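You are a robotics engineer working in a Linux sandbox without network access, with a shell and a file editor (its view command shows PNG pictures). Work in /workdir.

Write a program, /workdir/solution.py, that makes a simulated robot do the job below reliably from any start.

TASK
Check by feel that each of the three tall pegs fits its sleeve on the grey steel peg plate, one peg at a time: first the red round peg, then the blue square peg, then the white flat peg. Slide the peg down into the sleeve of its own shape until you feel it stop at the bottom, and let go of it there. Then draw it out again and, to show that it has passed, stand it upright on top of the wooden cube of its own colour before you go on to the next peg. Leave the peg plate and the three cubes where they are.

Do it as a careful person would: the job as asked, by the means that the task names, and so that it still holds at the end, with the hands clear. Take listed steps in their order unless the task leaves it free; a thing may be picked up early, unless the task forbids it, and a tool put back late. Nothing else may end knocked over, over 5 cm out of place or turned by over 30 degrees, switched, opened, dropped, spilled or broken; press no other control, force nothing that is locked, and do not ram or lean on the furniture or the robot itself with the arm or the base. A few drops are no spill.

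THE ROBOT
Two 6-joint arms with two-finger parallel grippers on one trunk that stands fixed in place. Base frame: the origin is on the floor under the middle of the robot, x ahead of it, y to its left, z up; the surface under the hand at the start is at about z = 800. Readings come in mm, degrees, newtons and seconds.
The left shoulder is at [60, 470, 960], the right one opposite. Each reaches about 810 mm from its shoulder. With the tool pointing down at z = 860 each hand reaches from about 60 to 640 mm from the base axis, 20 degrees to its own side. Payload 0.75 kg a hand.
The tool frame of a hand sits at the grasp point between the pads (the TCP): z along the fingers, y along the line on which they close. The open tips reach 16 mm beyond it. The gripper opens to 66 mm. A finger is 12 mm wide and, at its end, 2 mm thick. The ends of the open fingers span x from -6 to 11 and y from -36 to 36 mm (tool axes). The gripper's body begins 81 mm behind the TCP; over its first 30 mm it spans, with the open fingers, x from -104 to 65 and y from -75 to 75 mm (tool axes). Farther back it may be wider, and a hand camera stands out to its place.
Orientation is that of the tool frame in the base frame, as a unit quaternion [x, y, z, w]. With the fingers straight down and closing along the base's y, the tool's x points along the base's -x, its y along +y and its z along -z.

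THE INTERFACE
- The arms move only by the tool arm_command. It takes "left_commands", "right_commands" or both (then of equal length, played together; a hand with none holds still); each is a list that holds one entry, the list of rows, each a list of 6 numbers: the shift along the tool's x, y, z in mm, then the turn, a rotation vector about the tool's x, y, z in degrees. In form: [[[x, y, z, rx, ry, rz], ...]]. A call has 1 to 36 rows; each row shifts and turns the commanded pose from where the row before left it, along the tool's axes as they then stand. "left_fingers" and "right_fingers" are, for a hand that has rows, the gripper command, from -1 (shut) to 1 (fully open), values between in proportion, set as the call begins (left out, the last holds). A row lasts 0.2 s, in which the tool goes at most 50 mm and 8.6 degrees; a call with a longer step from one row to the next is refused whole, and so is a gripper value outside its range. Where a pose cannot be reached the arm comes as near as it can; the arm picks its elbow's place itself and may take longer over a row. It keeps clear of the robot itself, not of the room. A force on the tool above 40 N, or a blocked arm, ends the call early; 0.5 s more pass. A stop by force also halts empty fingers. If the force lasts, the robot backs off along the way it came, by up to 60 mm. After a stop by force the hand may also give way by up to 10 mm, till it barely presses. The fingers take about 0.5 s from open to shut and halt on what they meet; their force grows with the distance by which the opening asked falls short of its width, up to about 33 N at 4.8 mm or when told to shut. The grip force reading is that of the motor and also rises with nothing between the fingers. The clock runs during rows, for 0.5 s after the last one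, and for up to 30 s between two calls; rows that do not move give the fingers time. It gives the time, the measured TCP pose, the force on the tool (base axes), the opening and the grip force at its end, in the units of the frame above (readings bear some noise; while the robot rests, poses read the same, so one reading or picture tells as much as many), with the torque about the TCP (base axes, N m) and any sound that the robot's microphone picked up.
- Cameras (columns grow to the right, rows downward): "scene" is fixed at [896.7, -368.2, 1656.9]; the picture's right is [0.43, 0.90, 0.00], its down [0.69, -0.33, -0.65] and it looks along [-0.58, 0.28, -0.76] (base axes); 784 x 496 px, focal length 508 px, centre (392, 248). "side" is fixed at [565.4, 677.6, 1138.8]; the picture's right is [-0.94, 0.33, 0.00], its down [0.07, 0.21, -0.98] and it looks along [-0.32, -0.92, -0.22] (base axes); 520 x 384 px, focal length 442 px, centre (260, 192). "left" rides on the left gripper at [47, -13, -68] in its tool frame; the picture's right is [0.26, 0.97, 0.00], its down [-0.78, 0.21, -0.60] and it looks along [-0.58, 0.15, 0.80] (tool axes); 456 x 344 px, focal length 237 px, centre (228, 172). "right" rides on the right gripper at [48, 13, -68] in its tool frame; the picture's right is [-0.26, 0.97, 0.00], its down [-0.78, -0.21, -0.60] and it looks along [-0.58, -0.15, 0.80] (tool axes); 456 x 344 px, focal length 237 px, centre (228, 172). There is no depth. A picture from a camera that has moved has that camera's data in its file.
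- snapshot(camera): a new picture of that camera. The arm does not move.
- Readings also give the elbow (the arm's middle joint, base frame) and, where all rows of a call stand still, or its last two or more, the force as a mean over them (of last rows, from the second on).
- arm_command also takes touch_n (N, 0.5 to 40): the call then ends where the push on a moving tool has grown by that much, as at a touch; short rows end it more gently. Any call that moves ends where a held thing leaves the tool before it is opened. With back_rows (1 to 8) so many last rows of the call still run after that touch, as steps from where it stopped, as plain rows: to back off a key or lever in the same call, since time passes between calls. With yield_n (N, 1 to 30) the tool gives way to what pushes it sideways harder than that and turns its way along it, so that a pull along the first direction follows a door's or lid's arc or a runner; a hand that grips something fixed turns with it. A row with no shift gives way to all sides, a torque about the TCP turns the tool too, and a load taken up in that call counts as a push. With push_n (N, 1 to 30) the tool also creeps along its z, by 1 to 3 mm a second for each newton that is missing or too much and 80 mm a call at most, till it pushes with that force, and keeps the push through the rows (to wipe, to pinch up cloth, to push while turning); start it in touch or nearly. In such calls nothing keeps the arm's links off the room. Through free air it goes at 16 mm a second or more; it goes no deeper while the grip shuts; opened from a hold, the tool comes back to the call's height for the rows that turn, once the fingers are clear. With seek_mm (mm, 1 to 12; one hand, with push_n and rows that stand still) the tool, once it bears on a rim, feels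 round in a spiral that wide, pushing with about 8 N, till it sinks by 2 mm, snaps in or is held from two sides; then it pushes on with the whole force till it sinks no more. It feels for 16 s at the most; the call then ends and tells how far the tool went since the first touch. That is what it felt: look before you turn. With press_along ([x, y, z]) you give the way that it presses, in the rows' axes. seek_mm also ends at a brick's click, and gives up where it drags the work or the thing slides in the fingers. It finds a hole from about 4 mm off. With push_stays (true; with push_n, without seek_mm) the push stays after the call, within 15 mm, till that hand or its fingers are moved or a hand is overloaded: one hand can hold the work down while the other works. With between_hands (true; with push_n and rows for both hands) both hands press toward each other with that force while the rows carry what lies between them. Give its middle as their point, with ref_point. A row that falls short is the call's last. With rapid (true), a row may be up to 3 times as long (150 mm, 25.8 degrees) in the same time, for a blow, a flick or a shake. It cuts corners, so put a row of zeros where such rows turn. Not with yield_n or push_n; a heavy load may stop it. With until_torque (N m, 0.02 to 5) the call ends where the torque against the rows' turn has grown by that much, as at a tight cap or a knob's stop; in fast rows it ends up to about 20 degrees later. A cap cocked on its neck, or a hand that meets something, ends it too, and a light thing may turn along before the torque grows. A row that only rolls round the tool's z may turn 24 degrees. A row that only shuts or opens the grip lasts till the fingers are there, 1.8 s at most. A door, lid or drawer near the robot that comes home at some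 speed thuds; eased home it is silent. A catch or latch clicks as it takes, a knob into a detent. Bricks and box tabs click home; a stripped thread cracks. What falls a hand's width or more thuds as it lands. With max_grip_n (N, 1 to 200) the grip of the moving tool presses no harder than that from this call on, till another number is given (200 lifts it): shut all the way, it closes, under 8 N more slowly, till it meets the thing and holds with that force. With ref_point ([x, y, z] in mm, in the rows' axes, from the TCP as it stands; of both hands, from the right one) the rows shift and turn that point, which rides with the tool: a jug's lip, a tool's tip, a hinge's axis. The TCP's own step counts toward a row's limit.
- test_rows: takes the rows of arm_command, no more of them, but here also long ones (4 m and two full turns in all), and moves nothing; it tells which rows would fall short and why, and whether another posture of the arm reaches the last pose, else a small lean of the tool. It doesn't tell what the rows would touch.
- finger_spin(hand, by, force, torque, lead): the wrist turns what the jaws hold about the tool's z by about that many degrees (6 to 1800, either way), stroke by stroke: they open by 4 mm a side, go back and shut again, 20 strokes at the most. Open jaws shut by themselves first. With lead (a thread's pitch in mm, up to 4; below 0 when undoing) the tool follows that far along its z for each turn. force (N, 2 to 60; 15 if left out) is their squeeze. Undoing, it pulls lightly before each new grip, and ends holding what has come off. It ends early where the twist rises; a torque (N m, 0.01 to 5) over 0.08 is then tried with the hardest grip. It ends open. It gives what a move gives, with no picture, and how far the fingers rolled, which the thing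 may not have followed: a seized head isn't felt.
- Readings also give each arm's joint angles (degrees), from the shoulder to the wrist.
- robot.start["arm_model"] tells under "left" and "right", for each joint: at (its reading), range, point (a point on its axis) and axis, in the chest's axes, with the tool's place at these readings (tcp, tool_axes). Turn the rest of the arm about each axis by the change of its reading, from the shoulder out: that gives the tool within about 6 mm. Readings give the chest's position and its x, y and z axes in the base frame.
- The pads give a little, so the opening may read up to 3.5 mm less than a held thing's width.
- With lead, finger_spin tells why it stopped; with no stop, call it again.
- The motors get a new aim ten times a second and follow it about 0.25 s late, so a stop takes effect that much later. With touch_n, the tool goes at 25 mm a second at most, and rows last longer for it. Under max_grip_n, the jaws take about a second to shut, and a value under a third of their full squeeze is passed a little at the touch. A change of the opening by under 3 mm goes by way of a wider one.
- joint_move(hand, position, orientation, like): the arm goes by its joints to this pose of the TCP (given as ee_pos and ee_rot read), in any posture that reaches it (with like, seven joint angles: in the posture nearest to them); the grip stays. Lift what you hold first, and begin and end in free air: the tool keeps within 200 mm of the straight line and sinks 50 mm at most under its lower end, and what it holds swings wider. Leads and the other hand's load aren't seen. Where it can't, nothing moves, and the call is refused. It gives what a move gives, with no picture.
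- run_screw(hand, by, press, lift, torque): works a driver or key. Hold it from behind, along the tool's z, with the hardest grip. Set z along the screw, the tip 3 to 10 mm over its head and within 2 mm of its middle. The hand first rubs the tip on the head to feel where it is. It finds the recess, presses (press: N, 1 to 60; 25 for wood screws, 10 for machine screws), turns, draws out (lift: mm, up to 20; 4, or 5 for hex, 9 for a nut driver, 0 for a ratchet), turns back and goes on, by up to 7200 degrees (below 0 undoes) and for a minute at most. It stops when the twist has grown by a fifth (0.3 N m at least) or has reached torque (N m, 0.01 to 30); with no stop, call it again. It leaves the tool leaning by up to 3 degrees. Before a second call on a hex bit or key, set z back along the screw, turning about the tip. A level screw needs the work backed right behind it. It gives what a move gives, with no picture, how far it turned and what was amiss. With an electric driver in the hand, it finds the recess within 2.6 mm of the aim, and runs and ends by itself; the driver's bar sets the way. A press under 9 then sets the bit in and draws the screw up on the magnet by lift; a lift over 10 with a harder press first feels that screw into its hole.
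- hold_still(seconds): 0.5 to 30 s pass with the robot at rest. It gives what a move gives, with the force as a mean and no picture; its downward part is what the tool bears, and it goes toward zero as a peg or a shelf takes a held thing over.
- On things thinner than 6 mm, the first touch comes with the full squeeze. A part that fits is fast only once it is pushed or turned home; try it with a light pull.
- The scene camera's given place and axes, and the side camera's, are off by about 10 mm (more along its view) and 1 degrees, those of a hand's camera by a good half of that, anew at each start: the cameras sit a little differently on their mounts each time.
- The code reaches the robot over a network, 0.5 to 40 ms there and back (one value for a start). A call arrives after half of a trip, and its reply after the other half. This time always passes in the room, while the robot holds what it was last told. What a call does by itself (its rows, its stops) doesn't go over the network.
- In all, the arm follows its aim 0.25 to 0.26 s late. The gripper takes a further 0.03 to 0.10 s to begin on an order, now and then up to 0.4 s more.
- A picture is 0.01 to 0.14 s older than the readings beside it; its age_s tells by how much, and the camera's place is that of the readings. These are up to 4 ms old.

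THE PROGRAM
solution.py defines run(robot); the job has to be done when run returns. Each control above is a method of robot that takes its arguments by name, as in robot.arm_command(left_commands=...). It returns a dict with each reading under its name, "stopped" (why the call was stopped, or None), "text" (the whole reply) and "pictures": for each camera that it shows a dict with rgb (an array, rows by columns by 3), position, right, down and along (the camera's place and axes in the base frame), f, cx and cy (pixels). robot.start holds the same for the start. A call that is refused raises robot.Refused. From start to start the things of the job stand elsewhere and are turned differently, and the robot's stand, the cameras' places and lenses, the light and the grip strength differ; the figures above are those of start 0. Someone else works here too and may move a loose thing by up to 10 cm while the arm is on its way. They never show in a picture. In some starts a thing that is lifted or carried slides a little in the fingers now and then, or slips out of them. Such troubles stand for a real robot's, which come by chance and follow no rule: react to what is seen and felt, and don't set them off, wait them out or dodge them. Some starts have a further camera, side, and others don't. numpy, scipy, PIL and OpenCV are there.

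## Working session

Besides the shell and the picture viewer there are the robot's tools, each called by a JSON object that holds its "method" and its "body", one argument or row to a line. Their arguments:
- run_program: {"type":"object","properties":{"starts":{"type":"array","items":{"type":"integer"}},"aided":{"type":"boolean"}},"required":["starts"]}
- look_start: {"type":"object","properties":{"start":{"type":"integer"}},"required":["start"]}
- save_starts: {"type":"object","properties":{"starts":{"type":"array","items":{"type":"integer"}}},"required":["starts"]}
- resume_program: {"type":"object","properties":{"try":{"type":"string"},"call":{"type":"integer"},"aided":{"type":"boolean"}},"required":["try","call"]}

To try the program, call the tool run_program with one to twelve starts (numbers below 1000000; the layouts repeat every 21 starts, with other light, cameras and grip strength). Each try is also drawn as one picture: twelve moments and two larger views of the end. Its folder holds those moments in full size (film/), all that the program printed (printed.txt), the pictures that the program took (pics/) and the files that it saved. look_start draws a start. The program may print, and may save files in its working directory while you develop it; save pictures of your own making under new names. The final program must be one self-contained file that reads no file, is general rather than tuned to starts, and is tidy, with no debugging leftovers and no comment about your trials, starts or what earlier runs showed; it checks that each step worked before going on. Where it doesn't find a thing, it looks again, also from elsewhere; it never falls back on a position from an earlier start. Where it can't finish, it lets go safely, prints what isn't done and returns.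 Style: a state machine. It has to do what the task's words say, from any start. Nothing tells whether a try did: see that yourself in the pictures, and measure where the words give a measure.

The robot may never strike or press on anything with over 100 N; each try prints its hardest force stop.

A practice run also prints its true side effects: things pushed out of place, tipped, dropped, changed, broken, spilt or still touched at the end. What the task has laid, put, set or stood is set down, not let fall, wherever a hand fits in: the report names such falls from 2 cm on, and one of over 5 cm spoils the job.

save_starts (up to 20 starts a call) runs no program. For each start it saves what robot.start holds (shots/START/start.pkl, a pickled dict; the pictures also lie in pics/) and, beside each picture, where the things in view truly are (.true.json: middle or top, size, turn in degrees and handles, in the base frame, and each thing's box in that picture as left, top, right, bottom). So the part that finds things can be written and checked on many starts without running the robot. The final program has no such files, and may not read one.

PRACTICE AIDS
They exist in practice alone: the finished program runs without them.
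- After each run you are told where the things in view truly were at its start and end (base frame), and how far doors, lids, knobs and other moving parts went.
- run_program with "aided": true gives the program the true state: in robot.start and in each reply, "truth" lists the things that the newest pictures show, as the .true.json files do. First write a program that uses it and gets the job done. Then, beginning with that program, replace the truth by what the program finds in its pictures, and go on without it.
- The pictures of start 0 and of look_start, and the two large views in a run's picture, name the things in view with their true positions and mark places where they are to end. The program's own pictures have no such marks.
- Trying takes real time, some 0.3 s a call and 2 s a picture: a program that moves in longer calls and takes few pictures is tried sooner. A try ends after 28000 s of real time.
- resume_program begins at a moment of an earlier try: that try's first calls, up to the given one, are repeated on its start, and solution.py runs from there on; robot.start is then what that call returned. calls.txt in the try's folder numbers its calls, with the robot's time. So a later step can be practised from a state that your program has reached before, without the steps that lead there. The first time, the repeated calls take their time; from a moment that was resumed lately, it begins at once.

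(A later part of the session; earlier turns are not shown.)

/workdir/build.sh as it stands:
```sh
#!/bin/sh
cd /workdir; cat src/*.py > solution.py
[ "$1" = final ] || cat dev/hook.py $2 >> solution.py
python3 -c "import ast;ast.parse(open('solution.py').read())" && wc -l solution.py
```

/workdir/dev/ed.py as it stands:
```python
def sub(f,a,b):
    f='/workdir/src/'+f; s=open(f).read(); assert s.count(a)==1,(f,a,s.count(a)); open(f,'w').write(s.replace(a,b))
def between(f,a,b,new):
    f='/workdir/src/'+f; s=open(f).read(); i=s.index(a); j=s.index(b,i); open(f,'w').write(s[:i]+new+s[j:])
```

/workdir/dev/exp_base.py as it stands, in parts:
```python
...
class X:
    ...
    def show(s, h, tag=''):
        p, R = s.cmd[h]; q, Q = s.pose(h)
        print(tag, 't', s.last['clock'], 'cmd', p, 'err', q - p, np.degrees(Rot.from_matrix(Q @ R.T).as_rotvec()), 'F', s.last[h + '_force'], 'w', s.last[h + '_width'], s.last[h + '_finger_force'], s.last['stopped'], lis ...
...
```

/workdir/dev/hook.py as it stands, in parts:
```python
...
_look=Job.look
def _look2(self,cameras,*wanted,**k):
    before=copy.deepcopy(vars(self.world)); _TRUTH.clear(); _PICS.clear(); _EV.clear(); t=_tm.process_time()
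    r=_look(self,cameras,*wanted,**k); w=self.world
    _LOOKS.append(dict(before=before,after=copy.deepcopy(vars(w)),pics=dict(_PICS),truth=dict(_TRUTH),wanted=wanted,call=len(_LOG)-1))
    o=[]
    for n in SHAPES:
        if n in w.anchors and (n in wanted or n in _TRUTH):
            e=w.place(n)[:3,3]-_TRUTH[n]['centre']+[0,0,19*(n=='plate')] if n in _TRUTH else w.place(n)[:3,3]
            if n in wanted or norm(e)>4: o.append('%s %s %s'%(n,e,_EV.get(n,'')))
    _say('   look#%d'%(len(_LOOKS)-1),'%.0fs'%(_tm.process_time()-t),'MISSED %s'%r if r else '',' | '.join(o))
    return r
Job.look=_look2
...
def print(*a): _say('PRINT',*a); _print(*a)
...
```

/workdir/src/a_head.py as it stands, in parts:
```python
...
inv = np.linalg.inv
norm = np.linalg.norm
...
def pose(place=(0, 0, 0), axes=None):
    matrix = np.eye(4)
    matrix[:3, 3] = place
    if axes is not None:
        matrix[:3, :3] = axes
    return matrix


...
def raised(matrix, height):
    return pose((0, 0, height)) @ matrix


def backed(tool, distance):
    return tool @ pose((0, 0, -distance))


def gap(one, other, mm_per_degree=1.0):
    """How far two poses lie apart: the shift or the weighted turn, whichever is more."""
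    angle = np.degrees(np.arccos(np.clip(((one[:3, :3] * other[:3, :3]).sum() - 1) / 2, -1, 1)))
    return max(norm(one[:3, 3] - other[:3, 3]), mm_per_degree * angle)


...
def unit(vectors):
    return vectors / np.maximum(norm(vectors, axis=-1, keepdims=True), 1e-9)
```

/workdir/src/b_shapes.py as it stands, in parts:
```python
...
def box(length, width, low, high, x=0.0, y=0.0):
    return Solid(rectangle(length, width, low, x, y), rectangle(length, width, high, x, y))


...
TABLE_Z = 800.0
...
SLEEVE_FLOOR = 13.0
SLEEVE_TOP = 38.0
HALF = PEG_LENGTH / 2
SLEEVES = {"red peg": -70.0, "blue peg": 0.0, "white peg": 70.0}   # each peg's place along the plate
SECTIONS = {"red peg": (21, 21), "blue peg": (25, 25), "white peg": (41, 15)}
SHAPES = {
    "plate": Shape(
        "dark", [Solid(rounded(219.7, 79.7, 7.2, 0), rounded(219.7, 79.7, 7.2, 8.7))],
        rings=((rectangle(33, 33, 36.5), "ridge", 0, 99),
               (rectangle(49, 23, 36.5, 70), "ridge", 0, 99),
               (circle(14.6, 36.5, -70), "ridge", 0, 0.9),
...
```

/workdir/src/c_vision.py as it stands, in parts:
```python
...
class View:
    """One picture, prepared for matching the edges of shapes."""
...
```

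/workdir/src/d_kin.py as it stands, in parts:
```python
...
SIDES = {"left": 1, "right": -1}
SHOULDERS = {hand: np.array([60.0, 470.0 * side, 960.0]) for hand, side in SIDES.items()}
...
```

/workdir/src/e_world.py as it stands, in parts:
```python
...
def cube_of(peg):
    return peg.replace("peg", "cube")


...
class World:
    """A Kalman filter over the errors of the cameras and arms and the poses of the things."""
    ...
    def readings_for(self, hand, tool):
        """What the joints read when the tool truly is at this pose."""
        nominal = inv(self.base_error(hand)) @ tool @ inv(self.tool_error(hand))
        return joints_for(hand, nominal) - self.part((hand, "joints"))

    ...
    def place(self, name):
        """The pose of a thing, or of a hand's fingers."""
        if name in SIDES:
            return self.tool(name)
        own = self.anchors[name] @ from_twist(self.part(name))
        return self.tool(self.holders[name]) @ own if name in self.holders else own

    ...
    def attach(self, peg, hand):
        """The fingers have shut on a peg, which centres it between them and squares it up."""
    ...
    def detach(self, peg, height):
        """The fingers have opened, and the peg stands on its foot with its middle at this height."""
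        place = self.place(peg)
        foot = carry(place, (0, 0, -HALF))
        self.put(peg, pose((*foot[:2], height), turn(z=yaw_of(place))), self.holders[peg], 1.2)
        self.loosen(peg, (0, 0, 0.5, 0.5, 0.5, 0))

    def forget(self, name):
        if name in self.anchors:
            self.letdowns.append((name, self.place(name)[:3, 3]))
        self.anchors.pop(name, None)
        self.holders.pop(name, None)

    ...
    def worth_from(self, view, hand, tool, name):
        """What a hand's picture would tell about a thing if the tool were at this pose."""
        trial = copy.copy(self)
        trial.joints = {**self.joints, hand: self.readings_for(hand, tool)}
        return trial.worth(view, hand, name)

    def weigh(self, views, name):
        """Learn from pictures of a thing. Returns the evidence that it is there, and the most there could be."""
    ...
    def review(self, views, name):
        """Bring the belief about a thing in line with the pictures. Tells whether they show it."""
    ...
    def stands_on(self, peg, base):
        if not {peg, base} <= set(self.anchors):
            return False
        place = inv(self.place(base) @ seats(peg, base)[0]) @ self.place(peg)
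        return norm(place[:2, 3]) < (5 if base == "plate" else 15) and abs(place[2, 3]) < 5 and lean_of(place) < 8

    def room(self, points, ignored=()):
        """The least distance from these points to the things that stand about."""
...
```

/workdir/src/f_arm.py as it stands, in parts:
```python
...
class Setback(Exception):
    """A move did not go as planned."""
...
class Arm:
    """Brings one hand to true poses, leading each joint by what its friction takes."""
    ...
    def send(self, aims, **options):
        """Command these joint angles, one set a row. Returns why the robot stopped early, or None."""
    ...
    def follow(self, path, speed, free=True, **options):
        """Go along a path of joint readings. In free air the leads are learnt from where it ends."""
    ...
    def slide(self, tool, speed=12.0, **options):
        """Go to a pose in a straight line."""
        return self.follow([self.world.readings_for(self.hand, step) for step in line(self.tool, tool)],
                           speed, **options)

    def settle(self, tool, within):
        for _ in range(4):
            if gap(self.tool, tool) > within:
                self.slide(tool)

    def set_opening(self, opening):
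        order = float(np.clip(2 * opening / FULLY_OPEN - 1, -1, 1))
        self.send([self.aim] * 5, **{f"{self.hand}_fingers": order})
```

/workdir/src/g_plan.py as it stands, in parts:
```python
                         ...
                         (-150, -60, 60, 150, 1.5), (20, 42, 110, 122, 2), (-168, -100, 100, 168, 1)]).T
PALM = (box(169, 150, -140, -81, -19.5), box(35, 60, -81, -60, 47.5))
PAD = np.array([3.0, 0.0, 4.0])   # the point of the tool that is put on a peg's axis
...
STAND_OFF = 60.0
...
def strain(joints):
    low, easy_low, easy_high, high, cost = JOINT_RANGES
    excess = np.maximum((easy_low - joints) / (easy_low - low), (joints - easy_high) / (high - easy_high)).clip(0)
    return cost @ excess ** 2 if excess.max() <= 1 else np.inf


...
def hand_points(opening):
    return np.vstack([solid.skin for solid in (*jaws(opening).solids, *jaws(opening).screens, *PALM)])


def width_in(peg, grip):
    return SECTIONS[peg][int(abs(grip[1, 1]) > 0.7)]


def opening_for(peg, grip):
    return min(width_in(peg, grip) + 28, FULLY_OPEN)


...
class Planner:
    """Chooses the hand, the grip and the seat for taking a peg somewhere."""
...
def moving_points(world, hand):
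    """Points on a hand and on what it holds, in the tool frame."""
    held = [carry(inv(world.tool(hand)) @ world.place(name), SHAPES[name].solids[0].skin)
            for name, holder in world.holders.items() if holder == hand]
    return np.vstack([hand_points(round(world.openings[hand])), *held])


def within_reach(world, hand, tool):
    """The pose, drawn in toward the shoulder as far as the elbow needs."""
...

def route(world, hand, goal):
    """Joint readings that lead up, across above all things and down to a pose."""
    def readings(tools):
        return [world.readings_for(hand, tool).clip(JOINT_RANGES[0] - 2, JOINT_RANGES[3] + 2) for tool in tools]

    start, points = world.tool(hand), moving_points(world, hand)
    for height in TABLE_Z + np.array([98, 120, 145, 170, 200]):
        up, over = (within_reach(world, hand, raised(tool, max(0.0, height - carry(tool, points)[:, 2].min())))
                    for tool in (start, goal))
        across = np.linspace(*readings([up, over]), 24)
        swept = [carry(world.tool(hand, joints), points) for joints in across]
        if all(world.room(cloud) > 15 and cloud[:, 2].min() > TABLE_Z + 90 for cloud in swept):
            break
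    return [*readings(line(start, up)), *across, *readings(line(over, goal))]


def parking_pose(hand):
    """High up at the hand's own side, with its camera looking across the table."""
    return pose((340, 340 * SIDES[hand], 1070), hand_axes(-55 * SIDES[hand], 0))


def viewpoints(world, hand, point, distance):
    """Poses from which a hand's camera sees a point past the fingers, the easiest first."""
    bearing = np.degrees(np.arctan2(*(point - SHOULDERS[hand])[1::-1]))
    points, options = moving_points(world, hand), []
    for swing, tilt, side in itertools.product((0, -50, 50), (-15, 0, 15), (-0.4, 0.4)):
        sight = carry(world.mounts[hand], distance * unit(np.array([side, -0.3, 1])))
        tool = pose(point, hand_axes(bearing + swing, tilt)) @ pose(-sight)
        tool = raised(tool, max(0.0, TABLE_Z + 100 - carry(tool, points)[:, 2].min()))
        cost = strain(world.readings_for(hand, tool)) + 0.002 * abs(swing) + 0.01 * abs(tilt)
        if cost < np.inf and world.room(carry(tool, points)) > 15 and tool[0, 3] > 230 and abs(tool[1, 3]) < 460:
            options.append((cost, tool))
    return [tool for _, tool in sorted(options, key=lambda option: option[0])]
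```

```bash
cd /workdir && export OMP_NUM_THREADS=1 && PYTHONPATH=dev python3 - <<'E'
from ed import *
sub('g_plan.py','PALM = (box(169, 150, -140, -81, -19.5), box(35, 60, -81, -60, 47.5))','PALM = (box(169, 150, -140, -81, -19.5), box(35, 60, -81, -60, 47.5), box(80, 80, -220, -140))')
sub('g_plan.py','''def route(world, hand, goal):''','''def aloft(world, hand, tool, height):
    """The pose, raised until the hand and its load are this high above the table."""
    lowest = carry(tool, moving_points(world, hand))[:, 2].min()
    return within_reach(world, hand, raised(tool, max(0.0, TABLE_Z + height - lowest)))


def route(world, hand, goal):''')
sub('g_plan.py','''    for height in TABLE_Z + np.array([98, 120, 145, 170, 200]):
        up, over = (within_reach(world, hand, raised(tool, max(0.0, height - carry(tool, points)[:, 2].min())))
                    for tool in (start, goal))
''','''    for height in (98, 120, 145, 170, 200):
        up, over = (aloft(world, hand, tool, height) for tool in (start, goal))
''')
sub('g_plan.py','''def viewpoints(world''','''def lookout(world, hand, view, tool, name):
    """The pose itself if the hand's camera sees a thing from there, else one higher up and farther back."""
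    def worth(option):
        return min(world.worth_from(view, hand, option, name), 0.45)

    back = unit(tool[:3, 0] * (1, 1, 0))
    options = [aloft(world, hand, pose(distance * back + side * tool[:3, 1]) @ tool, 140)
               for distance in range(40, 201, 40) for side in (0, -50, 50)]
    return max([tool, *(option for option in options if strain(world.readings_for(hand, option)) < np.inf)], key=worth)


def likeliest_hole(misses):
    """Where to aim beside a sleeve's believed axis, given the offsets at which the peg met the rim."""
    spots = np.mgrid[-12:13, -12:13].reshape(2, -1).T / 4
    odds = np.exp(-norm(spots, axis=1) ** 2 / 2)
    for miss in misses:
        odds *= 1 - 0.8 * np.exp(-(norm(spots - miss, axis=1) / CLEARANCE) ** 4)
    return spots[np.argmax((norm(spots[:, None] - spots, axis=2) < CLEARANCE) @ odds)]


def viewpoints(world''')
sub('b_shapes.py','SLEEVE_TOP = 38.0\n','SLEEVE_TOP = 38.0\nCLEARANCE = 1.4   # between a peg and its sleeve, on each side\n')
E
cat > src/h_job.py <<'E'
# ---------------------------------------------------------------------------- the job

State = enum.Enum("State", "SURVEY SEARCH PLAN APPROACH GRASP LIFT CARRY ALIGN LOWER RELEASE CHECK "
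                           "RECOVER FINISH ABANDON DONE")
CAMERAS = ("scene", *SIDES)
TRIES_PER_LEG = 20


class Job:
    """The state machine. The job is a list of legs, each of which takes a peg to a base;
    every state has a method of its name that does one step, checks it and names the next state."""

    def __init__(self, robot):
        self.robot = robot
        self.world = World(robot.start)
        self.arms = {hand: Arm(robot, self.world, hand) for hand in SIDES}
        self.views = {camera: View(robot.start["pictures"][camera]) for camera in CAMERAS}
        self.legs = [(peg, base) for peg in SLEEVES for base in ("plate", cube_of(peg))]
        self.tries = collections.Counter()
        self.chosen = None   # the plan in progress
        self.sought = None   # the thing that SEARCH looks for, or has just found
        self.misses = []     # the offsets at which the held peg met its sleeve's rim

    def run(self):
        state = State.SURVEY
        while state is not State.DONE:
            try:
                state = getattr(self, state.name.lower())()
            except (Setback, self.robot.Refused) as trouble:
                print(f"{state.name.lower()}: {trouble}")
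                state = State.DONE if state is State.ABANDON else State.RECOVER
        for peg, base in self.legs:
            print(f"Not done: the {peg} " + ("was not tried in its sleeve." if base == "plate" else f"is not on the {base}."))

    # ---- what the states share

    @property
    def peg(self):
        return self.legs[0][0]

    @property
    def arm(self):
        return self.arms[self.chosen.hold.hand]

    def seat(self):
        base = self.chosen.base
        return self.world.place(base) @ self.chosen.seat if base else self.chosen.seat

    def gripping_pose(self):
        return self.world.place(self.peg) @ self.chosen.hold.twin @ self.chosen.hold.grip

    def seating_pose(self, height=0.0):
        """The tool pose that holds the peg this far above its seat."""
        return raised(self.seat(), height) @ inv(self.world.place(self.peg)) @ self.arm.tool

    def hovering_pose(self):
        return within_reach(self.world, self.arm.hand, self.seating_pose(self.depth() + 32))

    def depth(self):
        """How far the peg's seat lies below the rim."""
        return SLEEVE_TOP - SLEEVE_FLOOR if self.chosen.base == "plate" else 0.0

    def foot(self):
        """Where the peg's foot is, measured from its seat."""
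        return carry(self.world.place(self.peg), (0, 0, -HALF)) - carry(self.seat(), (0, 0, -HALF))

    def look(self, cameras, *wanted):
        """Take pictures and review the known and the wanted things in them. Returns those that they show."""
        views = {camera: View(self.robot.snapshot(camera=camera)["pictures"][camera]) for camera in cameras}
        return {name for name in SHAPES if name in (*wanted, *self.world.anchors) and self.world.review(views, name)}

    def glance(self):
        return self.look(("scene", self.arm.hand))

    def miss(self, name):
        self.sought = name
        return State.SEARCH

    def outdated(self, planned, needed):
        """Whether things have moved so that the planned tool pose no longer serves."""
        points = carry(needed, hand_points(opening_for(self.peg, self.chosen.hold.grip)))
        return gap(planned, needed) > 15 or self.world.room(points, [self.peg]) < 1

    def travel(self, arm, tool):
        if gap(arm.tool, tool) > 20:
            arm.follow(route(self.world, arm.hand, tool), 22.0 if self.world.holders else 30.0)

    def park(self, *hands):
        for hand in sorted(hands, key=lambda hand: -SIDES[hand] * self.world.tool(hand)[1, 3]):
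            self.travel(self.arms[hand], parking_pose(hand))

    def grips_peg(self):
        return -5 < self.arm.opening - width_in(self.peg, self.chosen.hold.grip) < 2.5

    def check_grip(self):
        if not self.grips_peg():
            raise Setback(f"the {self.peg} is not in the fingers")

    def feel_down(self, aim):
        """Lower the peg in short steps until it lags behind them. Returns where its foot met something, or None."""
        arm, trail, trim = self.arm, [self.foot()], np.zeros(2)
        target = trail[0][2]
        lag = np.radians(0.6) * norm((arm.tool[:3, 3] - SHOULDERS[arm.hand])[:2])
        while target > -8 - lag:
            height = trail[-1][2]
            step = 2.0 if min(height, abs(height - self.depth() - 3)) < 7 or height > target + 3 else 4.0
            target -= step
            arm.slide(pose((*aim + trim, 0)) @ self.seating_pose(target), free=False)
            self.check_grip()
            trail.append(self.foot())
            if trail[-1][2] > max(target + lag, height - 0.3 * step):
                return next(point for point in trail if point[2] < trail[-1][2] + 0.8)
            trim = (trim + 0.3 * (aim - trail[-1][:2])).clip(-1.5, 1.5)
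        return None

    # ---- the states

    def survey(self):
        for hand in SIDES:
            self.world.weigh({hand: self.views[hand]}, hand)
        self.park(*SIDES)
        self.look(CAMERAS, *SHAPES)
        return State.PLAN

    def search(self):
        """Look for a thing where it was last, then from the parking poses, then all over the table."""
        name, world = self.sought, self.world
        if name in world.anchors and self.inspect(name, world.place(name)[:3, 3], 220):
            return State.PLAN
        world.forget(name)
        self.park(*SIDES)
        if name in self.look(CAMERAS, name):
            return State.PLAN
        middle = world.place("plate")[1, 3] if "plate" in world.anchors else 0.0
        for y, x in itertools.product((110, 330, -110, -330), (300, 480, 660)):
            if self.inspect(name, np.array([x, middle + y, TABLE_Z]), 330):
                return State.PLAN
        print(f"The {name} is nowhere to be seen.")
        return State.ABANDON

    def inspect(self, name, point, distance):
        """Look at a point with the nearer hand. Tells whether the thing was seen."""
        near, far = sorted(SIDES, key=lambda hand: norm(point - SHOULDERS[hand]))
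        for tool in viewpoints(self.world, near, point, distance)[:1]:
            self.park(far)
            self.travel(self.arms[near], tool)
            return name in self.look(("scene", near), name)
        return False

    def plan(self):
        if not self.legs:
            return State.FINISH
        self.tries[self.legs[0]] += 1
        if self.tries[self.legs[0]] > TRIES_PER_LEG:
            return State.ABANDON
        for name in ("plate", *self.legs[0]):
            if name not in self.world.anchors:
                return self.miss(name)
        plan = Planner(self.world, self.peg).plan(self.legs[0][1])
        if plan is None:
            print(f"There is no way to take the {self.peg} to the {self.legs[0][1]}.")
            return State.ABANDON
        self.chosen = plan
        self.park(*set(SIDES) - {plan.hold.hand})
        return State.CARRY if self.world.holders else State.APPROACH

    def approach(self):
        """Bring the open fingers round the peg, correcting by sight on the way."""
        arm, planned = self.arm, self.gripping_pose()
        arm.set_opening(opening_for(self.peg, self.chosen.hold.grip))
        self.travel(arm, aloft(self.world, arm.hand, backed(planned, STAND_OFF), 85))
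        for before, after in ((STAND_OFF, 8), (8, 0)):
            if self.peg not in self.glance() | {self.sought}:
                arm.slide(backed(arm.tool, STAND_OFF - before))
                return self.miss(self.peg)
            if self.outdated(planned, self.gripping_pose()):
                arm.slide(backed(arm.tool, STAND_OFF - before))
                return State.PLAN
            arm.settle(backed(self.gripping_pose(), before), 6.0)
            arm.slide(backed(self.gripping_pose(), after))
        arm.settle(self.gripping_pose(), 1.5)
        return State.GRASP

    def grasp(self):
        self.sought, self.misses = None, []
        self.arm.set_opening(0)
        self.check_grip()
        self.world.attach(self.peg, self.arm.hand)
        return State.LIFT

    def lift(self):
        self.arm.slide(raised(self.arm.tool, 42), 6.0)
        self.check_grip()
        return State.PLAN

    def carry(self):
        """Take the peg over its seat, and see on the way that the base is still there."""
        arm, base, planned = self.arm, self.chosen.base, self.seating_pose()
        if base:
            self.travel(arm, lookout(self.world, arm.hand, self.views[arm.hand], self.hovering_pose(), base))
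            self.check_grip()
            if base not in self.glance() | {self.sought}:
                return self.miss(base)
            if self.outdated(planned, self.seating_pose()):
                return State.PLAN
        self.travel(arm, self.hovering_pose())
        return State.ALIGN

    def align(self):
        """Come down in steps, correcting by sight, until the peg hangs just above its place."""
        base, planned = self.chosen.base, self.seating_pose()
        for height in (18, 9):
            self.arm.slide(self.seating_pose(self.depth() + height), 6.0)
            self.check_grip()
            self.glance()
            if base in self.world.missing - {self.sought}:
                return self.miss(base)
            if self.outdated(planned, self.seating_pose()):
                return State.PLAN
        self.arm.settle(self.seating_pose(max(self.foot()[2], self.depth() + 5)), 2.5)
        return State.LOWER

    def lower(self):
        """Feel the peg down until it stops, and check that it did so at its seat."""
        self.sought = None
        touch = self.feel_down(likeliest_hole(self.misses))
        if touch is not None and abs(touch[2]) < 5:
            return State.RELEASE
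        print(f"The {self.peg} " + ("met nothing." if touch is None else f"stopped {touch[2]:.0f} mm above its seat."))
        if touch is not None and abs(touch[2] - self.depth()) < 4:
            self.misses.append(touch[:2])
        self.arm.slide(raised(self.arm.tool, self.depth() + 28 - self.foot()[2]), 6.0)
        return State.PLAN

    def release(self):
        """Ease the push, open the fingers and back them away from the peg."""
        self.arm.relax()
        self.world.detach(self.peg, self.seat()[2, 3])
        self.arm.set_opening(opening_for(self.peg, self.chosen.hold.grip))
        self.arm.slide(backed(self.arm.tool, STAND_OFF))
        return State.CHECK

    def check(self):
        if self.peg not in self.glance() and not self.inspect(self.peg, self.world.place(self.peg)[:3, 3], 220):
            self.world.forget(self.peg)
        if self.chosen.base and self.world.stands_on(*self.legs[0]):
            peg, base = self.legs.pop(0)
            print(f"The {peg} " + ("went down to the bottom of its sleeve." if base == "plate" else f"stands on the {base}."))
        return State.PLAN

    def recover(self):
        """Free the hand after a setback and take stock."""
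        self.tries["recover"] += 1
        if self.tries["recover"] > 2 * TRIES_PER_LEG:
            return State.ABANDON
        if not (self.chosen and self.legs):
            return State.PLAN
        self.arm.relax()
        if not (self.world.holders and self.grips_peg()):
            self.world.forget(self.peg)
            self.arm.set_opening(opening_for(self.peg, self.chosen.hold.grip))
        return State.PLAN

    def finish(self):
        """Take the hands away and see that all pegs still stand on their cubes."""
        self.park(*SIDES)
        for peg in sorted(set(SLEEVES) - self.look(CAMERAS)):
            if not self.inspect(peg, self.world.place(peg)[:3, 3], 220):
                self.world.forget(peg)
        self.park(*SIDES)
        self.legs = [(peg, cube_of(peg)) for peg in SLEEVES if not self.world.stands_on(peg, cube_of(peg))]
        return State.PLAN if self.legs else State.DONE

    def abandon(self):
        """Set down whatever is held and take the hands away."""
        if self.world.holders:
            self.chosen = Planner(self.world, self.peg).plan(None) or self.chosen
            self.travel(self.arm, self.hovering_pose())
            self.feel_down(np.zeros(2))
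            self.release()
        self.park(*SIDES)
        return State.DONE


def run(robot):
    Job(robot).run()
E
python3 - <<'E'
s=open('/workdir/dev/hook.py').read()
s=s.replace("    r=_look(self,cameras,*wanted,**k); w=self.world\n","    res=_look(self,cameras,*wanted,**k); w=self.world\n    wanted=wanted or ([x for x in (self.chosen.base if w.holders else None,self.peg) if x] if self.legs else list(SLEEVES)); r=[n for n in wanted if n not in res]\n")
s=s.replace("' | '.join(o))\n    return r","('missing %s '%w.missing if w.missing else '')+' | '.join(o))\n    return res")
s=s.replace("    o=[]\n","    o=[]; E=[w.place(n)[:3,3]-_TRUTH[n]['centre'] for n in _TRUTH if n in w.anchors and n!='plate']; m=np.median(E,0) if E else 0\n").replace("+[0,0,19*(n=='plate')] if","+[0,0,19*(n=='plate')]-m if")
open('/workdir/dev/hook.py','w').write(s)
E
./build.sh dev
```

```text
1567 solution.py
```

{"method": "run_program", "body": {
  "starts": [0,2,3,5,8,10],
  "aided": true
}}

```text
start 0: the program ran to its end; ended at 94 s after 44 calls; force stops 0; side effects: round peg is still touched; picture: runs/007_start0/film.png
truly, at the start (base frame, mm): red round peg middle [247.0, 30.0, 837.0], turned -25.0 degrees; round sleeve top [312.0, -150.0, 813.0], turned 0.0 degrees; red wooden block middle [612.0, 39.0, 822.0], turned 73.0 degrees; blue square peg middle [319.0, -439.0, 837.0], turned 165.0 degrees; square sleeve top [382.0, -150.0, 813.0], turned 0.0 degrees; blue wooden block middle [616.0, -36.0, 822.0], turned 170.0 degrees; white flat peg middle [455.0, -293.0, 837.0], turned 169.0 degrees; flat sleeve top [452.0, -150.0, 813.0], turned 0.0 degrees; white wooden block middle [652.0, -165.0, 822.0], turned -10.0 degrees; peg plate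 middle [382.0, -150.0, 819.0], turned 0.0 degrees
truly, at the end (base frame, mm): red round peg middle [313.0, -151.0, 852.0], turned -101.0 degrees; round sleeve top [312.0, -150.0, 813.0], turned 0.0 degrees; red wooden block middle [612.0, 39.0, 822.0], turned 73.0 degrees; blue square peg middle [319.0, -439.0, 837.0], turned 165.0 degrees; square sleeve top [382.0, -150.0, 813.0], turned 0.0 degrees; blue wooden block middle [616.0, -36.0, 822.0], turned 170.0 degrees; white flat peg middle [455.0, -293.0, 837.0], turned 169.0 degrees; flat sleeve top [452.0, -150.0, 813.0], turned 0.0 degrees; white wooden block middle [652.0, -165.0, 822.0], turned -10.0 degrees; peg plate middle [382.0, -150.0, 819.0], turned 0.0 degrees
Traceback (most recent call last):
  File "solution.py", line 1563, in run
    try: _run(_Rec(robot))
         ~~~~^^^^^^^^^^^^^
  File "solution.py", line 1493, in run
    Job(robot).run()
    ~~~~~~~~~~~~~~^^
  File "solution.py", line 1235, in run
    state = getattr(self, state.name.lower())()
  File "solution.py", line 1521, in g
    r=f(self)
  File "solution.py", line 1444, in release
    self.arm.relax()
    ^^^^^^^^^^^^^^
AttributeError: 'Arm' object has no attribute 'relax'

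start 2: the program ran to its end; ended at 105 s after 57 calls; force stops 0; side effects: round peg is still touched; picture: runs/007_start2/film.png
truly, at the start (base frame, mm): red round peg middle [230.0, 107.0, 837.0], turned 98.0 degrees; round sleeve top [260.0, -36.0, 813.0], turned 0.0 degrees; red wooden block middle [383.0, 136.0, 822.0], turned 119.0 degrees; blue square peg middle [401.0, -120.0, 837.0], turned -136.0 degrees; square sleeve top [330.0, -36.0, 813.0], turned 0.0 degrees; blue wooden block middle [591.0, -9.0, 822.0], turned -76.0 degrees; white flat peg middle [486.0, -97.0, 837.0], turned 82.0 degrees; flat sleeve top [400.0, -36.0, 813.0], turned 0.0 degrees; white wooden block middle [600.0, -98.0, 822.0], turned -1.0 degrees; peg plate middle [330.0, -36.0, 819.0], turned 0.0 degrees
truly, at the end (base frame, mm): red round peg middle [260.0, -38.0, 852.0], turned 25.0 degrees; round sleeve top [260.0, -36.0, 813.0], turned 0.0 degrees; red wooden block middle [383.0, 136.0, 822.0], turned 119.0 degrees; blue square peg middle [401.0, -120.0, 837.0], turned -136.0 degrees; square sleeve top [330.0, -36.0, 813.0], turned 0.0 degrees; blue wooden block middle [591.0, -9.0, 822.0], turned -76.0 degrees; white flat peg middle [486.0, -97.0, 837.0], turned 82.0 degrees; flat sleeve top [400.0, -36.0, 813.0], turned 0.0 degrees; white wooden block middle [600.0, -98.0, 822.0], turned -1.0 degrees; peg plate middle [330.0, -36.0, 819.0], turned 0.0 degrees; upper clamp knob middle [289.0, -645.0, 1109.0], turned to 0.0 degrees (shut 0.0, open 180.0)
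truly, parts that move: upper clamp knob turns from 0 (shut) to 180 (open) degrees: 0 at the start, 0 to 0 on the way, 0 at the end
The red peg stopped 27 mm above its seat.
Traceback (most recent call last):
  File "solution.py", line 1563, in run
    try: _run(_Rec(robot))
         ~~~~^^^^^^^^^^^^^
  File "solution.py", line 1493, in run
    Job(robot).run()
    ~~~~~~~~~~~~~~^^
  File "solution.py", line 1235, in run
    state = getattr(self, state.name.lower())()
  File "solution.py", line 1521, in g
    r=f(self)
  File "solution.py", line 1444, in release
    self.arm.relax()
    ^^^^^^^^^^^^^^
AttributeError: 'Arm' object has no attribute 'relax'

start 3: the program ran to its end; ended at 84 s after 39 calls; force stops 0; side effects: round peg is still touched; picture: runs/007_start3/film.png
truly, at the start (base frame, mm): red round peg middle [297.0, 278.0, 837.0], turned -136.0 degrees; round sleeve top [310.0, 143.0, 813.0], turned 0.0 degrees; red wooden block middle [434.0, 274.0, 822.0], turned -159.0 degrees; blue square peg middle [412.0, 40.0, 837.0], turned 66.0 degrees; square sleeve top [380.0, 143.0, 813.0], turned 0.0 degrees; blue wooden block middle [554.0, 26.0, 822.0], turned -96.0 degrees; white flat peg middle [597.0, -53.0, 837.0], turned 109.0 degrees; flat sleeve top [450.0, 143.0, 813.0], turned 0.0 degrees; white wooden block middle [590.0, 96.0, 822.0], turned 65.0 degrees; peg plate middle [380.0, 143.0, 819.0], turned 0.0 degrees
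truly, at the end (base frame, mm): red round peg middle [311.0, 142.0, 851.0], turned -147.0 degrees; round sleeve top [310.0, 143.0, 813.0], turned 0.0 degrees; red wooden block middle [434.0, 274.0, 822.0], turned -159.0 degrees; blue square peg middle [412.0, 40.0, 837.0], turned 66.0 degrees; square sleeve top [380.0, 143.0, 813.0], turned 0.0 degrees; blue wooden block middle [554.0, 26.0, 822.0], turned -96.0 degrees; white flat peg middle [597.0, -53.0, 837.0], turned 109.0 degrees; flat sleeve top [450.0, 143.0, 813.0], turned 0.0 degrees; white wooden block middle [590.0, 96.0, 822.0], turned 65.0 degrees; peg plate middle [380.0, 143.0, 819.0], turned 0.0 degrees; upper clamp knob middle [339.0, -645.0, 1109.0], turned to 0.0 degrees (shut 0.0, open 180.0)
truly, parts that move: upper clamp knob turns from 0 (shut) to 180 (open) degrees: 0 at the start, 0 to 0 on the way, 0 at the end
Traceback (most recent call last):
  File "solution.py", line 1563, in run
    try: _run(_Rec(robot))
         ~~~~^^^^^^^^^^^^^
  File "solution.py", line 1493, in run
    Job(robot).run()
    ~~~~~~~~~~~~~~^^
  File "solution.py", line 1235, in run
    state = getattr(self, state.name.lower())()
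  File "solution.py", line 1521, in g
    r=f(self)
  File "solution.py", line 1444, in release
    self.arm.relax()
    ^^^^^^^^^^^^^^
AttributeError: 'Arm' object has no attribute 'relax'

start 5: the program ran to its end; ended at 83 s after 39 calls; force stops 0; side effects: round peg is still touched; picture: runs/007_start5/film.png
truly, at the start (base frame, mm): red round peg middle [220.0, 206.0, 837.0], turned -173.0 degrees; round sleeve top [260.0, 66.0, 813.0], turned 0.0 degrees; red wooden block middle [633.0, 201.0, 822.0], turned 39.0 degrees; blue square peg middle [322.0, -143.0, 837.0], turned -139.0 degrees; square sleeve top [330.0, 66.0, 813.0], turned 0.0 degrees; blue wooden block middle [410.0, 207.0, 822.0], turned 58.0 degrees; white flat peg middle [428.0, -175.0, 837.0], turned -80.0 degrees; flat sleeve top [400.0, 66.0, 813.0], turned 0.0 degrees; white wooden block middle [578.0, -136.0, 822.0], turned -98.0 degrees; peg plate middle [330.0, 66.0, 819.0], turned 0.0 degrees
truly, at the end (base frame, mm): red round peg middle [261.0, 65.0, 851.0], turned 136.0 degrees; round sleeve top [260.0, 66.0, 813.0], turned 0.0 degrees; red wooden block middle [633.0, 201.0, 822.0], turned 39.0 degrees; blue square peg middle [322.0, -143.0, 837.0], turned -139.0 degrees; square sleeve top [330.0, 66.0, 813.0], turned 0.0 degrees; blue wooden block middle [410.0, 207.0, 822.0], turned 58.0 degrees; white flat peg middle [428.0, -175.0, 837.0], turned -80.0 degrees; flat sleeve top [400.0, 66.0, 813.0], turned 0.0 degrees; white wooden block middle [578.0, -136.0, 822.0], turned -98.0 degrees; peg plate middle [330.0, 66.0, 819.0], turned 0.0 degrees; upper clamp knob middle [289.0, -645.0, 1109.0], turned to 0.0 degrees (shut 0.0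, open 180.0)
truly, parts that move: upper clamp knob turns from 0 (shut) to 180 (open) degrees: 0 at the start, 0 to 0 on the way, 0 at the end
Traceback (most recent call last):
  File "solution.py", line 1563, in run
    try: _run(_Rec(robot))
         ~~~~^^^^^^^^^^^^^
  File "solution.py", line 1493, in run
    Job(robot).run()
    ~~~~~~~~~~~~~~^^
  File "solution.py", line 1235, in run
    state = getattr(self, state.name.lower())()
  File "solution.py", line 1521, in g
    r=f(self)
  File "solution.py", line 1444, in release
    self.arm.relax()
    ^^^^^^^^^^^^^^
AttributeError: 'Arm' object has no attribute 'relax'

start 8: the program ran to its end; ended at 84 s after 39 calls; force stops 0; side effects: round peg is still touched; picture: runs/007_start8/film.png
truly, at the start (base frame, mm): red round peg middle [317.0, 247.0, 837.0], turned 45.0 degrees; round sleeve top [260.0, 162.0, 813.0], turned 0.0 degrees; red wooden block middle [424.0, 373.0, 822.0], turned 81.0 degrees; blue square peg middle [278.0, -75.0, 837.0], turned 18.0 degrees; square sleeve top [330.0, 162.0, 813.0], turned 0.0 degrees; blue wooden block middle [518.0, 81.0, 822.0], turned -150.0 degrees; white flat peg middle [415.0, -148.0, 837.0], turned 158.0 degrees; flat sleeve top [400.0, 162.0, 813.0], turned 0.0 degrees; white wooden block middle [492.0, -26.0, 822.0], turned 79.0 degrees; peg plate middle [330.0, 162.0, 819.0], turned 0.0 degrees
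truly, at the end (base frame, mm): red round peg middle [261.0, 161.0, 851.0], turned 36.0 degrees; round sleeve top [260.0, 162.0, 813.0], turned 0.0 degrees; red wooden block middle [424.0, 373.0, 822.0], turned 81.0 degrees; blue square peg middle [278.0, -75.0, 837.0], turned 18.0 degrees; square sleeve top [330.0, 162.0, 813.0], turned 0.0 degrees; blue wooden block middle [518.0, 81.0, 822.0], turned -150.0 degrees; white flat peg middle [415.0, -148.0, 837.0], turned 158.0 degrees; flat sleeve top [400.0, 162.0, 813.0], turned 0.0 degrees; white wooden block middle [492.0, -26.0, 822.0], turned 79.0 degrees; peg plate middle [330.0, 162.0, 819.0], turned 0.0 degrees; upper clamp knob middle [289.0, -645.0, 1109.0], turned to 0.0 degrees (shut 0.0, open 180.0)
truly, parts that move: upper clamp knob turns from 0 (shut) to 180 (open) degrees: 0 at the start, 0 to 0 on the way, 0 at the end
Traceback (most recent call last):
  File "solution.py", line 1563, in run
    try: _run(_Rec(robot))
         ~~~~^^^^^^^^^^^^^
  File "solution.py", line 1493, in run
    Job(robot).run()
    ~~~~~~~~~~~~~~^^
  File "solution.py", line 1235, in run
    state = getattr(self, state.name.lower())()
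  File "solution.py", line 1521, in g
    r=f(self)
  File "solution.py", line 1444, in release
    self.arm.relax()
    ^^^^^^^^^^^^^^
AttributeError: 'Arm' object has no attribute 'relax'

start 10: the program ran to its end; ended at 83 s after 39 calls; force stops 0; side effects: round peg is still touched; picture: runs/007_start10/film.png
truly, at the start (base frame, mm): red round peg middle [264.0, 253.0, 837.0], turned 26.0 degrees; round sleeve top [260.0, 111.0, 813.0], turned 0.0 degrees; red wooden block middle [570.0, 305.0, 822.0], turned -106.0 degrees; blue square peg middle [432.0, -99.0, 837.0], turned -75.0 degrees; square sleeve top [330.0, 111.0, 813.0], turned 0.0 degrees; blue wooden block middle [545.0, 236.0, 822.0], turned -71.0 degrees; white flat peg middle [511.0, -88.0, 837.0], turned 20.0 degrees; flat sleeve top [400.0, 111.0, 813.0], turned 0.0 degrees; white wooden block middle [490.0, 37.0, 822.0], turned -36.0 degrees; peg plate middle [330.0, 111.0, 819.0], turned 0.0 degrees
truly, at the end (base frame, mm): red round peg middle [261.0, 110.0, 851.0], turned 16.0 degrees; round sleeve top [260.0, 111.0, 813.0], turned 0.0 degrees; red wooden block middle [570.0, 305.0, 822.0], turned -106.0 degrees; blue square peg middle [432.0, -99.0, 837.0], turned -75.0 degrees; square sleeve top [330.0, 111.0, 813.0], turned 0.0 degrees; blue wooden block middle [545.0, 236.0, 822.0], turned -71.0 degrees; white flat peg middle [511.0, -88.0, 837.0], turned 20.0 degrees; flat sleeve top [400.0, 111.0, 813.0], turned 0.0 degrees; white wooden block middle [490.0, 37.0, 822.0], turned -36.0 degrees; peg plate middle [330.0, 111.0, 819.0], turned 0.0 degrees
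Traceback (most recent call last):
  File "solution.py", line 1563, in run
    try: _run(_Rec(robot))
         ~~~~^^^^^^^^^^^^^
  File "solution.py", line 1493, in run
    Job(robot).run()
    ~~~~~~~~~~~~~~^^
  File "solution.py", line 1235, in run
    state = getattr(self, state.name.lower())()
  File "solution.py", line 1521, in g
    r=f(self)
  File "solution.py", line 1444, in release
    self.arm.relax()
    ^^^^^^^^^^^^^^
AttributeError: 'Arm' object has no attribute 'relax'
```

```bash
cd /workdir && export OMP_NUM_THREADS=1 && PYTHONPATH=dev python3 - <<'E'
from ed import *
sub('f_arm.py','''    def set_opening(self''','''    def relax(self):
        """Stop pushing, without moving."""
        self.send([self.joints + self.leads.mean(0)] * 3)

    def set_opening(self''')
E
./build.sh dev; python3 -m pyflakes solution.py 2>&1 | head -5; grep -A32 "== LOWER" runs/007_start2/trace.txt | cut -c1-135 | head -40
```

```text
1571 solution.py
python3.13: No module named pyflakes
== LOWER call 25 cpu 38 [('red peg', 'plate')]
     26 l to [261.4 -38.5 909.7] err [-0.3 -0.3  0.1] [-0.1   0.18 -0.36  0.16  0.36 -0.22] F [2.5, -4.8, 1.5] w 19.6
     27 l to [261.5 -38.5 907.7] err [-0.3 -0.5  1.2] [-0.09  0.05 -0.33  0.12  0.31 -0.2 ] F [7.2, -15.6, 3.8] w 19.6
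     28 l to [261.5 -38.4 905.7] err [-0.  -0.9  2.7] [-0.07 -0.04 -0.46  0.09  0.38 -0.26] F [6.7, -14.3, 3.4] w 19.6
     29 l to [261.4 -38.1 903.7] err [-0.3 -0.2  1.9] [-0.08 -0.04 -0.32  0.14  0.4  -0.35] F [2.5, -6.5, 2.2] w 19.6
     30 l to [261.5 -38.2 901.7] err [-0.2 -0.4  3.5] [-0.08 -0.19 -0.36  0.11  0.44 -0.32] F [3.8, -8.9, 5.8] w 19.6
     31 l to [261.5 -38.2 899.7] err [ 0.3 -1.4  5.6] [-0.05 -0.35 -0.43  0.08  0.28 -0.29] F [1.3, -4.6, 13.2] w 19.6
     32 l to [261.3 -37.7 897.7] err [ 0.7 -2.2  7.6] [-0.03 -0.37 -0.79  0.04  0.49 -0.19] F [4.3, -10.0, 16.1] w 19.6
PRINT The red peg stopped 27 mm above its seat.
     33 l to [262.  -39.8 931.9] err [-0.3  0.3 -3.5] [-0.06  0.5  -0.26  0.13  0.32 -0.05] F [-1.3, 3.4, -9.9] w 19.6
== PLAN call 33 cpu 38 [('red peg', 'plate')]
   plan left tilt 7 w 21 base plate cost 0.2 seat [260.5 -35.4 850.4]
== CARRY call 33 cpu 38 [('red peg', 'plate')]
   look#6 1s  plate [-2.3  2.  -0.7] ['0.64/0.81'] | red peg [-2.3  3.2  0.4] ['0.54/0.62']
== ALIGN call 35 cpu 40 [('red peg', 'plate')]
     36 l to [261.2 -37.9 922.2] err [ 0.2  0.1 -2.2] [-0.01  0.42 -0.36  0.1   0.37 -0.22] F [10.0, -25.0, 0.8] w 19.6
   look#7 1s  plate [-2.3  1.9 -0.7] ['0.63/0.80'] | red peg [-2.3  3.   0.6] ['0.56/0.62']
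     39 l to [261.1 -38.  913.3] err [ 0.4 -0.1  0.6] [-0.    0.16 -0.41  0.1   0.42 -0.21] F [8.8, -23.1, 0.6] w 19.6
   look#8 1s  plate [-2.3  1.9 -0.7] ['0.61/0.80'] | red peg [-2.9  3.3  0.4] ['0.54/0.61']
== LOWER call 41 cpu 42 [('red peg', 'plate')]
     42 l to [261.3 -38.4 911.9] err [0.2 0.3 2.1] [ 0.04 -0.05 -0.34 -0.01  0.54 -0.13] F [5.0, -10.7, -0.9] w 19.6
     43 l to [261.3 -38.6 909.9] err [0.5 0.  0.6] [ 0.06 -0.19  0.24 -0.05 -0.31 -0.15] F [7.8, -17.9, 2.5] w 19.6
     44 l to [261.1 -38.5 907.9] err [-0.5  0.2  2.6] [-0.04 -0.28 -0.01  0.    0.19  0.14] F [-3.6, 8.2, -1.9] w 19.6
     45 l to [261.3 -38.5 905.9] err [-0.7  0.3 -0.5] [-0.06  0.15 -0.19  0.03  0.37  0.21] F [-0.2, 2.8, 3.1] w 19.6
     46 l to [261.5 -38.7 903.9] err [ 0.1  0.3 -0.2] [0.   0.   0.02 0.06 0.06 0.03] F [0.8, -3.3, 6.3] w 19.6
     47 l to [261.4 -38.8 901.9] err [ 0.1  0.5 -1.6] [ 0.02 -0.06  0.43  0.   -0.44  0.1 ] F [2.7, -4.6, 6.5] w 19.6
     48 l to [261.3 -38.8 897.9] err [0.1 0.8 0.4] [ 0.02 -0.11  0.11  0.07  0.09 -0.08] F [0.1, 3.0, 4.1] w 19.6
     49 l to [261.3 -39.  893.9] err [0.2 0.5 0. ] [ 0.06  0.13 -0.25 -0.06  0.41  0.01] F [-1.0, 3.7, 5.7] w 19.6
     50 l to [261.3 -39.  889.9] err [ 0.4  0.9 -0.6] [ 0.07 -0.15  0.4   0.01 -0.31 -0.1 ] F [3.3, -2.5, 6.4] w 19.6
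     51 l to [261.1 -39.1 885.9] err [-0.1  0.9 -0.6] [ 0.05  0.07 -0.03 -0.06  0.25 -0.1 ] F [-3.5, 10.1, 2.2] w 19.6
     52 l to [261.2 -39.3 883.9] err [0.2 0.9 0.5] [ 0.05  0.07 -0.25  0.03  0.55  0.28] F [-0.6, 4.8, 5.8] w 19.6
     53 l to [261.2 -39.4 881.9] err [-0.3  1.1 -0.6] [ 0.04  0.02  0.06 -0.05  0.21 -0.09] F [-1.0, 3.5, 6.1] w 19.6
     54 l to [261.4 -39.6 879.9] err [-0.2  0.8  1.2] [-0.09 -0.1  -0.1   0.31  0.41 -0.36] F [3.6, -2.8, 10.5] w 19.6
     55 l to [261.3 -39.6 877.9] err [0.4 0.3 3.1] [-0.06 -0.25 -0.18  0.33  0.38 -0.42] F [2.7, -4.8, 13.1] w 19.6
     56 l to [261.1 -39.3 875.9] err [ 1.  -0.4  5.1] [-0.03 -0.38 -0.32  0.34  0.41 -0.3 ] F [5.9, -11.0, 16.8] w 19.6
     57 l to [260.8 -38.9 873.9] err [ 1.6 -0.8  7.1] [ 0.11 -0.56 -0.36  0.05  0.37  0.03] F [6.7, -11.8, 17.3] w 19.6
== RELEASE call 57 cpu 42 [('red peg', 'plate')]
PRINT Traceback (most recent call last):
  File "solution.py", line 1563, in run
    try: _run(_Rec(robot))
```

{"method": "run_program", "body": {
  "starts": [0,2,3,8],
  "aided": true
}}

```text
start 0: the program ran to its end; ended at 407 s after 261 calls; force stops 0; side effects: none; picture: runs/008_start0/film.png
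truly, at the start (base frame, mm): red round peg middle [247.0, 30.0, 837.0], turned -25.0 degrees; round sleeve top [312.0, -150.0, 813.0], turned 0.0 degrees; red wooden block middle [612.0, 39.0, 822.0], turned 73.0 degrees; blue square peg middle [319.0, -439.0, 837.0], turned 165.0 degrees; square sleeve top [382.0, -150.0, 813.0], turned 0.0 degrees; blue wooden block middle [616.0, -36.0, 822.0], turned 170.0 degrees; white flat peg middle [455.0, -293.0, 837.0], turned 169.0 degrees; flat sleeve top [452.0, -150.0, 813.0], turned 0.0 degrees; white wooden block middle [652.0, -165.0, 822.0], turned -10.0 degrees; peg plate middle [382.0, -150.0, 819.0], turned 0.0 degrees
truly, at the end (base frame, mm): red round peg middle [613.0, 37.0, 882.0], turned -74.0 degrees; round sleeve top [312.0, -150.0, 813.0], turned 0.0 degrees; red wooden block middle [612.0, 39.0, 822.0], turned 73.0 degrees; blue square peg middle [618.0, -34.0, 882.0], turned 125.0 degrees; square sleeve top [382.0, -150.0, 813.0], turned 0.0 degrees; blue wooden block middle [616.0, -36.0, 822.0], turned 170.0 degrees; white flat peg middle [654.0, -164.0, 882.0], turned 110.0 degrees; flat sleeve top [452.0, -150.0, 813.0], turned 0.0 degrees; white wooden block middle [652.0, -165.0, 822.0], turned -10.0 degrees; peg plate middle [382.0, -150.0, 819.0], turned 0.0 degrees
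The red peg went down to the bottom of its sleeve.
The red peg stands on the red cube.
The blue peg went down to the bottom of its sleeve.
The blue peg stands on the blue cube.
The white peg stopped 25 mm above its seat.
The white peg went down to the bottom of its sleeve.
The white peg stands on the white cube.

start 2: the program ran to its end; ended at 363 s after 238 calls; force stops 0; side effects: none; picture: runs/008_start2/film.png
truly, at the start (base frame, mm): red round peg middle [230.0, 107.0, 837.0], turned 98.0 degrees; round sleeve top [260.0, -36.0, 813.0], turned 0.0 degrees; red wooden block middle [383.0, 136.0, 822.0], turned 119.0 degrees; blue square peg middle [401.0, -120.0, 837.0], turned -136.0 degrees; square sleeve top [330.0, -36.0, 813.0], turned 0.0 degrees; blue wooden block middle [591.0, -9.0, 822.0], turned -76.0 degrees; white flat peg middle [486.0, -97.0, 837.0], turned 82.0 degrees; flat sleeve top [400.0, -36.0, 813.0], turned 0.0 degrees; white wooden block middle [600.0, -98.0, 822.0], turned -1.0 degrees; peg plate middle [330.0, -36.0, 819.0], turned 0.0 degrees
truly, at the end (base frame, mm): red round peg middle [385.0, 136.0, 882.0], turned 93.0 degrees; round sleeve top [260.0, -36.0, 813.0], turned 0.0 degrees; red wooden block middle [384.0, 136.0, 822.0], turned 119.0 degrees; blue square peg middle [593.0, -7.0, 882.0], turned -137.0 degrees; square sleeve top [330.0, -36.0, 813.0], turned 0.0 degrees; blue wooden block middle [591.0, -9.0, 822.0], turned -76.0 degrees; white flat peg middle [603.0, -96.0, 882.0], turned 29.0 degrees; flat sleeve top [400.0, -36.0, 813.0], turned 0.0 degrees; white wooden block middle [600.0, -98.0, 822.0], turned -1.0 degrees; upper clamp knob middle [289.0, -645.0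, 1109.0], turned to 0.0 degrees (shut 0.0, open 180.0); peg plate middle [330.0, -36.0, 819.0], turned 0.0 degrees
truly, parts that move: upper clamp knob turns from 0 (shut) to 180 (open) degrees: 0 at the start, 0 to 0 on the way, 0 at the end
The red peg went down to the bottom of its sleeve.
The red peg stands on the red cube.
The blue peg went down to the bottom of its sleeve.
The blue peg stands on the blue cube.
The white peg went down to the bottom of its sleeve.
The white peg stands on the white cube.

start 3: the program ran to its end; ended at 429 s after 272 calls; force stops 0; side effects: none; picture: runs/008_start3/film.png
truly, at the start (base frame, mm): red round peg middle [297.0, 278.0, 837.0], turned -136.0 degrees; round sleeve top [310.0, 143.0, 813.0], turned 0.0 degrees; red wooden block middle [434.0, 274.0, 822.0], turned -159.0 degrees; blue square peg middle [412.0, 40.0, 837.0], turned 66.0 degrees; square sleeve top [380.0, 143.0, 813.0], turned 0.0 degrees; blue wooden block middle [554.0, 26.0, 822.0], turned -96.0 degrees; white flat peg middle [597.0, -53.0, 837.0], turned 109.0 degrees; flat sleeve top [450.0, 143.0, 813.0], turned 0.0 degrees; white wooden block middle [590.0, 96.0, 822.0], turned 65.0 degrees; peg plate middle [380.0, 143.0, 819.0], turned 0.0 degrees
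truly, at the end (base frame, mm): red round peg middle [437.0, 274.0, 882.0], turned -35.0 degrees; round sleeve top [310.0, 143.0, 813.0], turned 0.0 degrees; red wooden block middle [434.0, 274.0, 822.0], turned -159.0 degrees; blue square peg middle [556.0, 24.0, 882.0], turned 54.0 degrees; square sleeve top [380.0, 143.0, 813.0], turned 0.0 degrees; blue wooden block middle [554.0, 26.0, 822.0], turned -96.0 degrees; white flat peg middle [592.0, 95.0, 882.0], turned -40.0 degrees; flat sleeve top [450.0, 143.0, 813.0], turned 0.0 degrees; white wooden block middle [590.0, 96.0, 822.0], turned 65.0 degrees; upper clamp knob middle [339.0, -645.0, 1109.0], turned to 0.0 degrees (shut 0.0, open 180.0); peg plate middle [380.0, 143.0, 819.0], turned 0.0 degrees
truly, parts that move: upper clamp knob turns from 0 (shut) to 180 (open) degrees: 0 at the start, 0 to 0 on the way, 0 at the end
The red peg went down to the bottom of its sleeve.
The red peg stands on the red cube.
The blue peg went down to the bottom of its sleeve.
The blue peg stands on the blue cube.
The white peg went down to the bottom of its sleeve.
The white peg stands on the white cube.

start 8: the program ran to its end; ended at 434 s after 281 calls; force stops 0; side effects: none; picture: runs/008_start8/film.png
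truly, at the start (base frame, mm): red round peg middle [317.0, 247.0, 837.0], turned 45.0 degrees; round sleeve top [260.0, 162.0, 813.0], turned 0.0 degrees; red wooden block middle [424.0, 373.0, 822.0], turned 81.0 degrees; blue square peg middle [278.0, -75.0, 837.0], turned 18.0 degrees; square sleeve top [330.0, 162.0, 813.0], turned 0.0 degrees; blue wooden block middle [518.0, 81.0, 822.0], turned -150.0 degrees; white flat peg middle [415.0, -148.0, 837.0], turned 158.0 degrees; flat sleeve top [400.0, 162.0, 813.0], turned 0.0 degrees; white wooden block middle [492.0, -26.0, 822.0], turned 79.0 degrees; peg plate middle [330.0, 162.0, 819.0], turned 0.0 degrees
truly, at the end (base frame, mm): red round peg middle [426.0, 372.0, 882.0], turned 136.0 degrees; round sleeve top [260.0, 162.0, 813.0], turned 0.0 degrees; red wooden block middle [424.0, 373.0, 822.0], turned 81.0 degrees; blue square peg middle [522.0, 78.0, 882.0], turned -46.0 degrees; square sleeve top [330.0, 162.0, 813.0], turned 0.0 degrees; blue wooden block middle [518.0, 81.0, 822.0], turned -150.0 degrees; white flat peg middle [495.0, -29.0, 882.0], turned 139.0 degrees; flat sleeve top [400.0, 162.0, 813.0], turned 0.0 degrees; white wooden block middle [492.0, -27.0, 822.0], turned 79.0 degrees; upper clamp knob middle [289.0, -645.0, 1109.0], turned to 0.0 degrees (shut 0.0, open 180.0); peg plate middle [330.0, 162.0, 819.0], turned 0.0 degrees
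truly, parts that move: upper clamp knob turns from 0 (shut) to 180 (open) degrees: 0 at the start, 0 to 0 on the way, 0 at the end
The red peg went down to the bottom of its sleeve.
The red peg stands on the red cube.
The blue peg went down to the bottom of its sleeve.
lift: the left arm stopped: stopped in row 11 (left hand): the held thing left the tool; the commanded pose is now the measured one
The blue peg stands on the blue cube.
The white peg went down to the bottom of its sleeve.
The white peg stands on the white cube.
```

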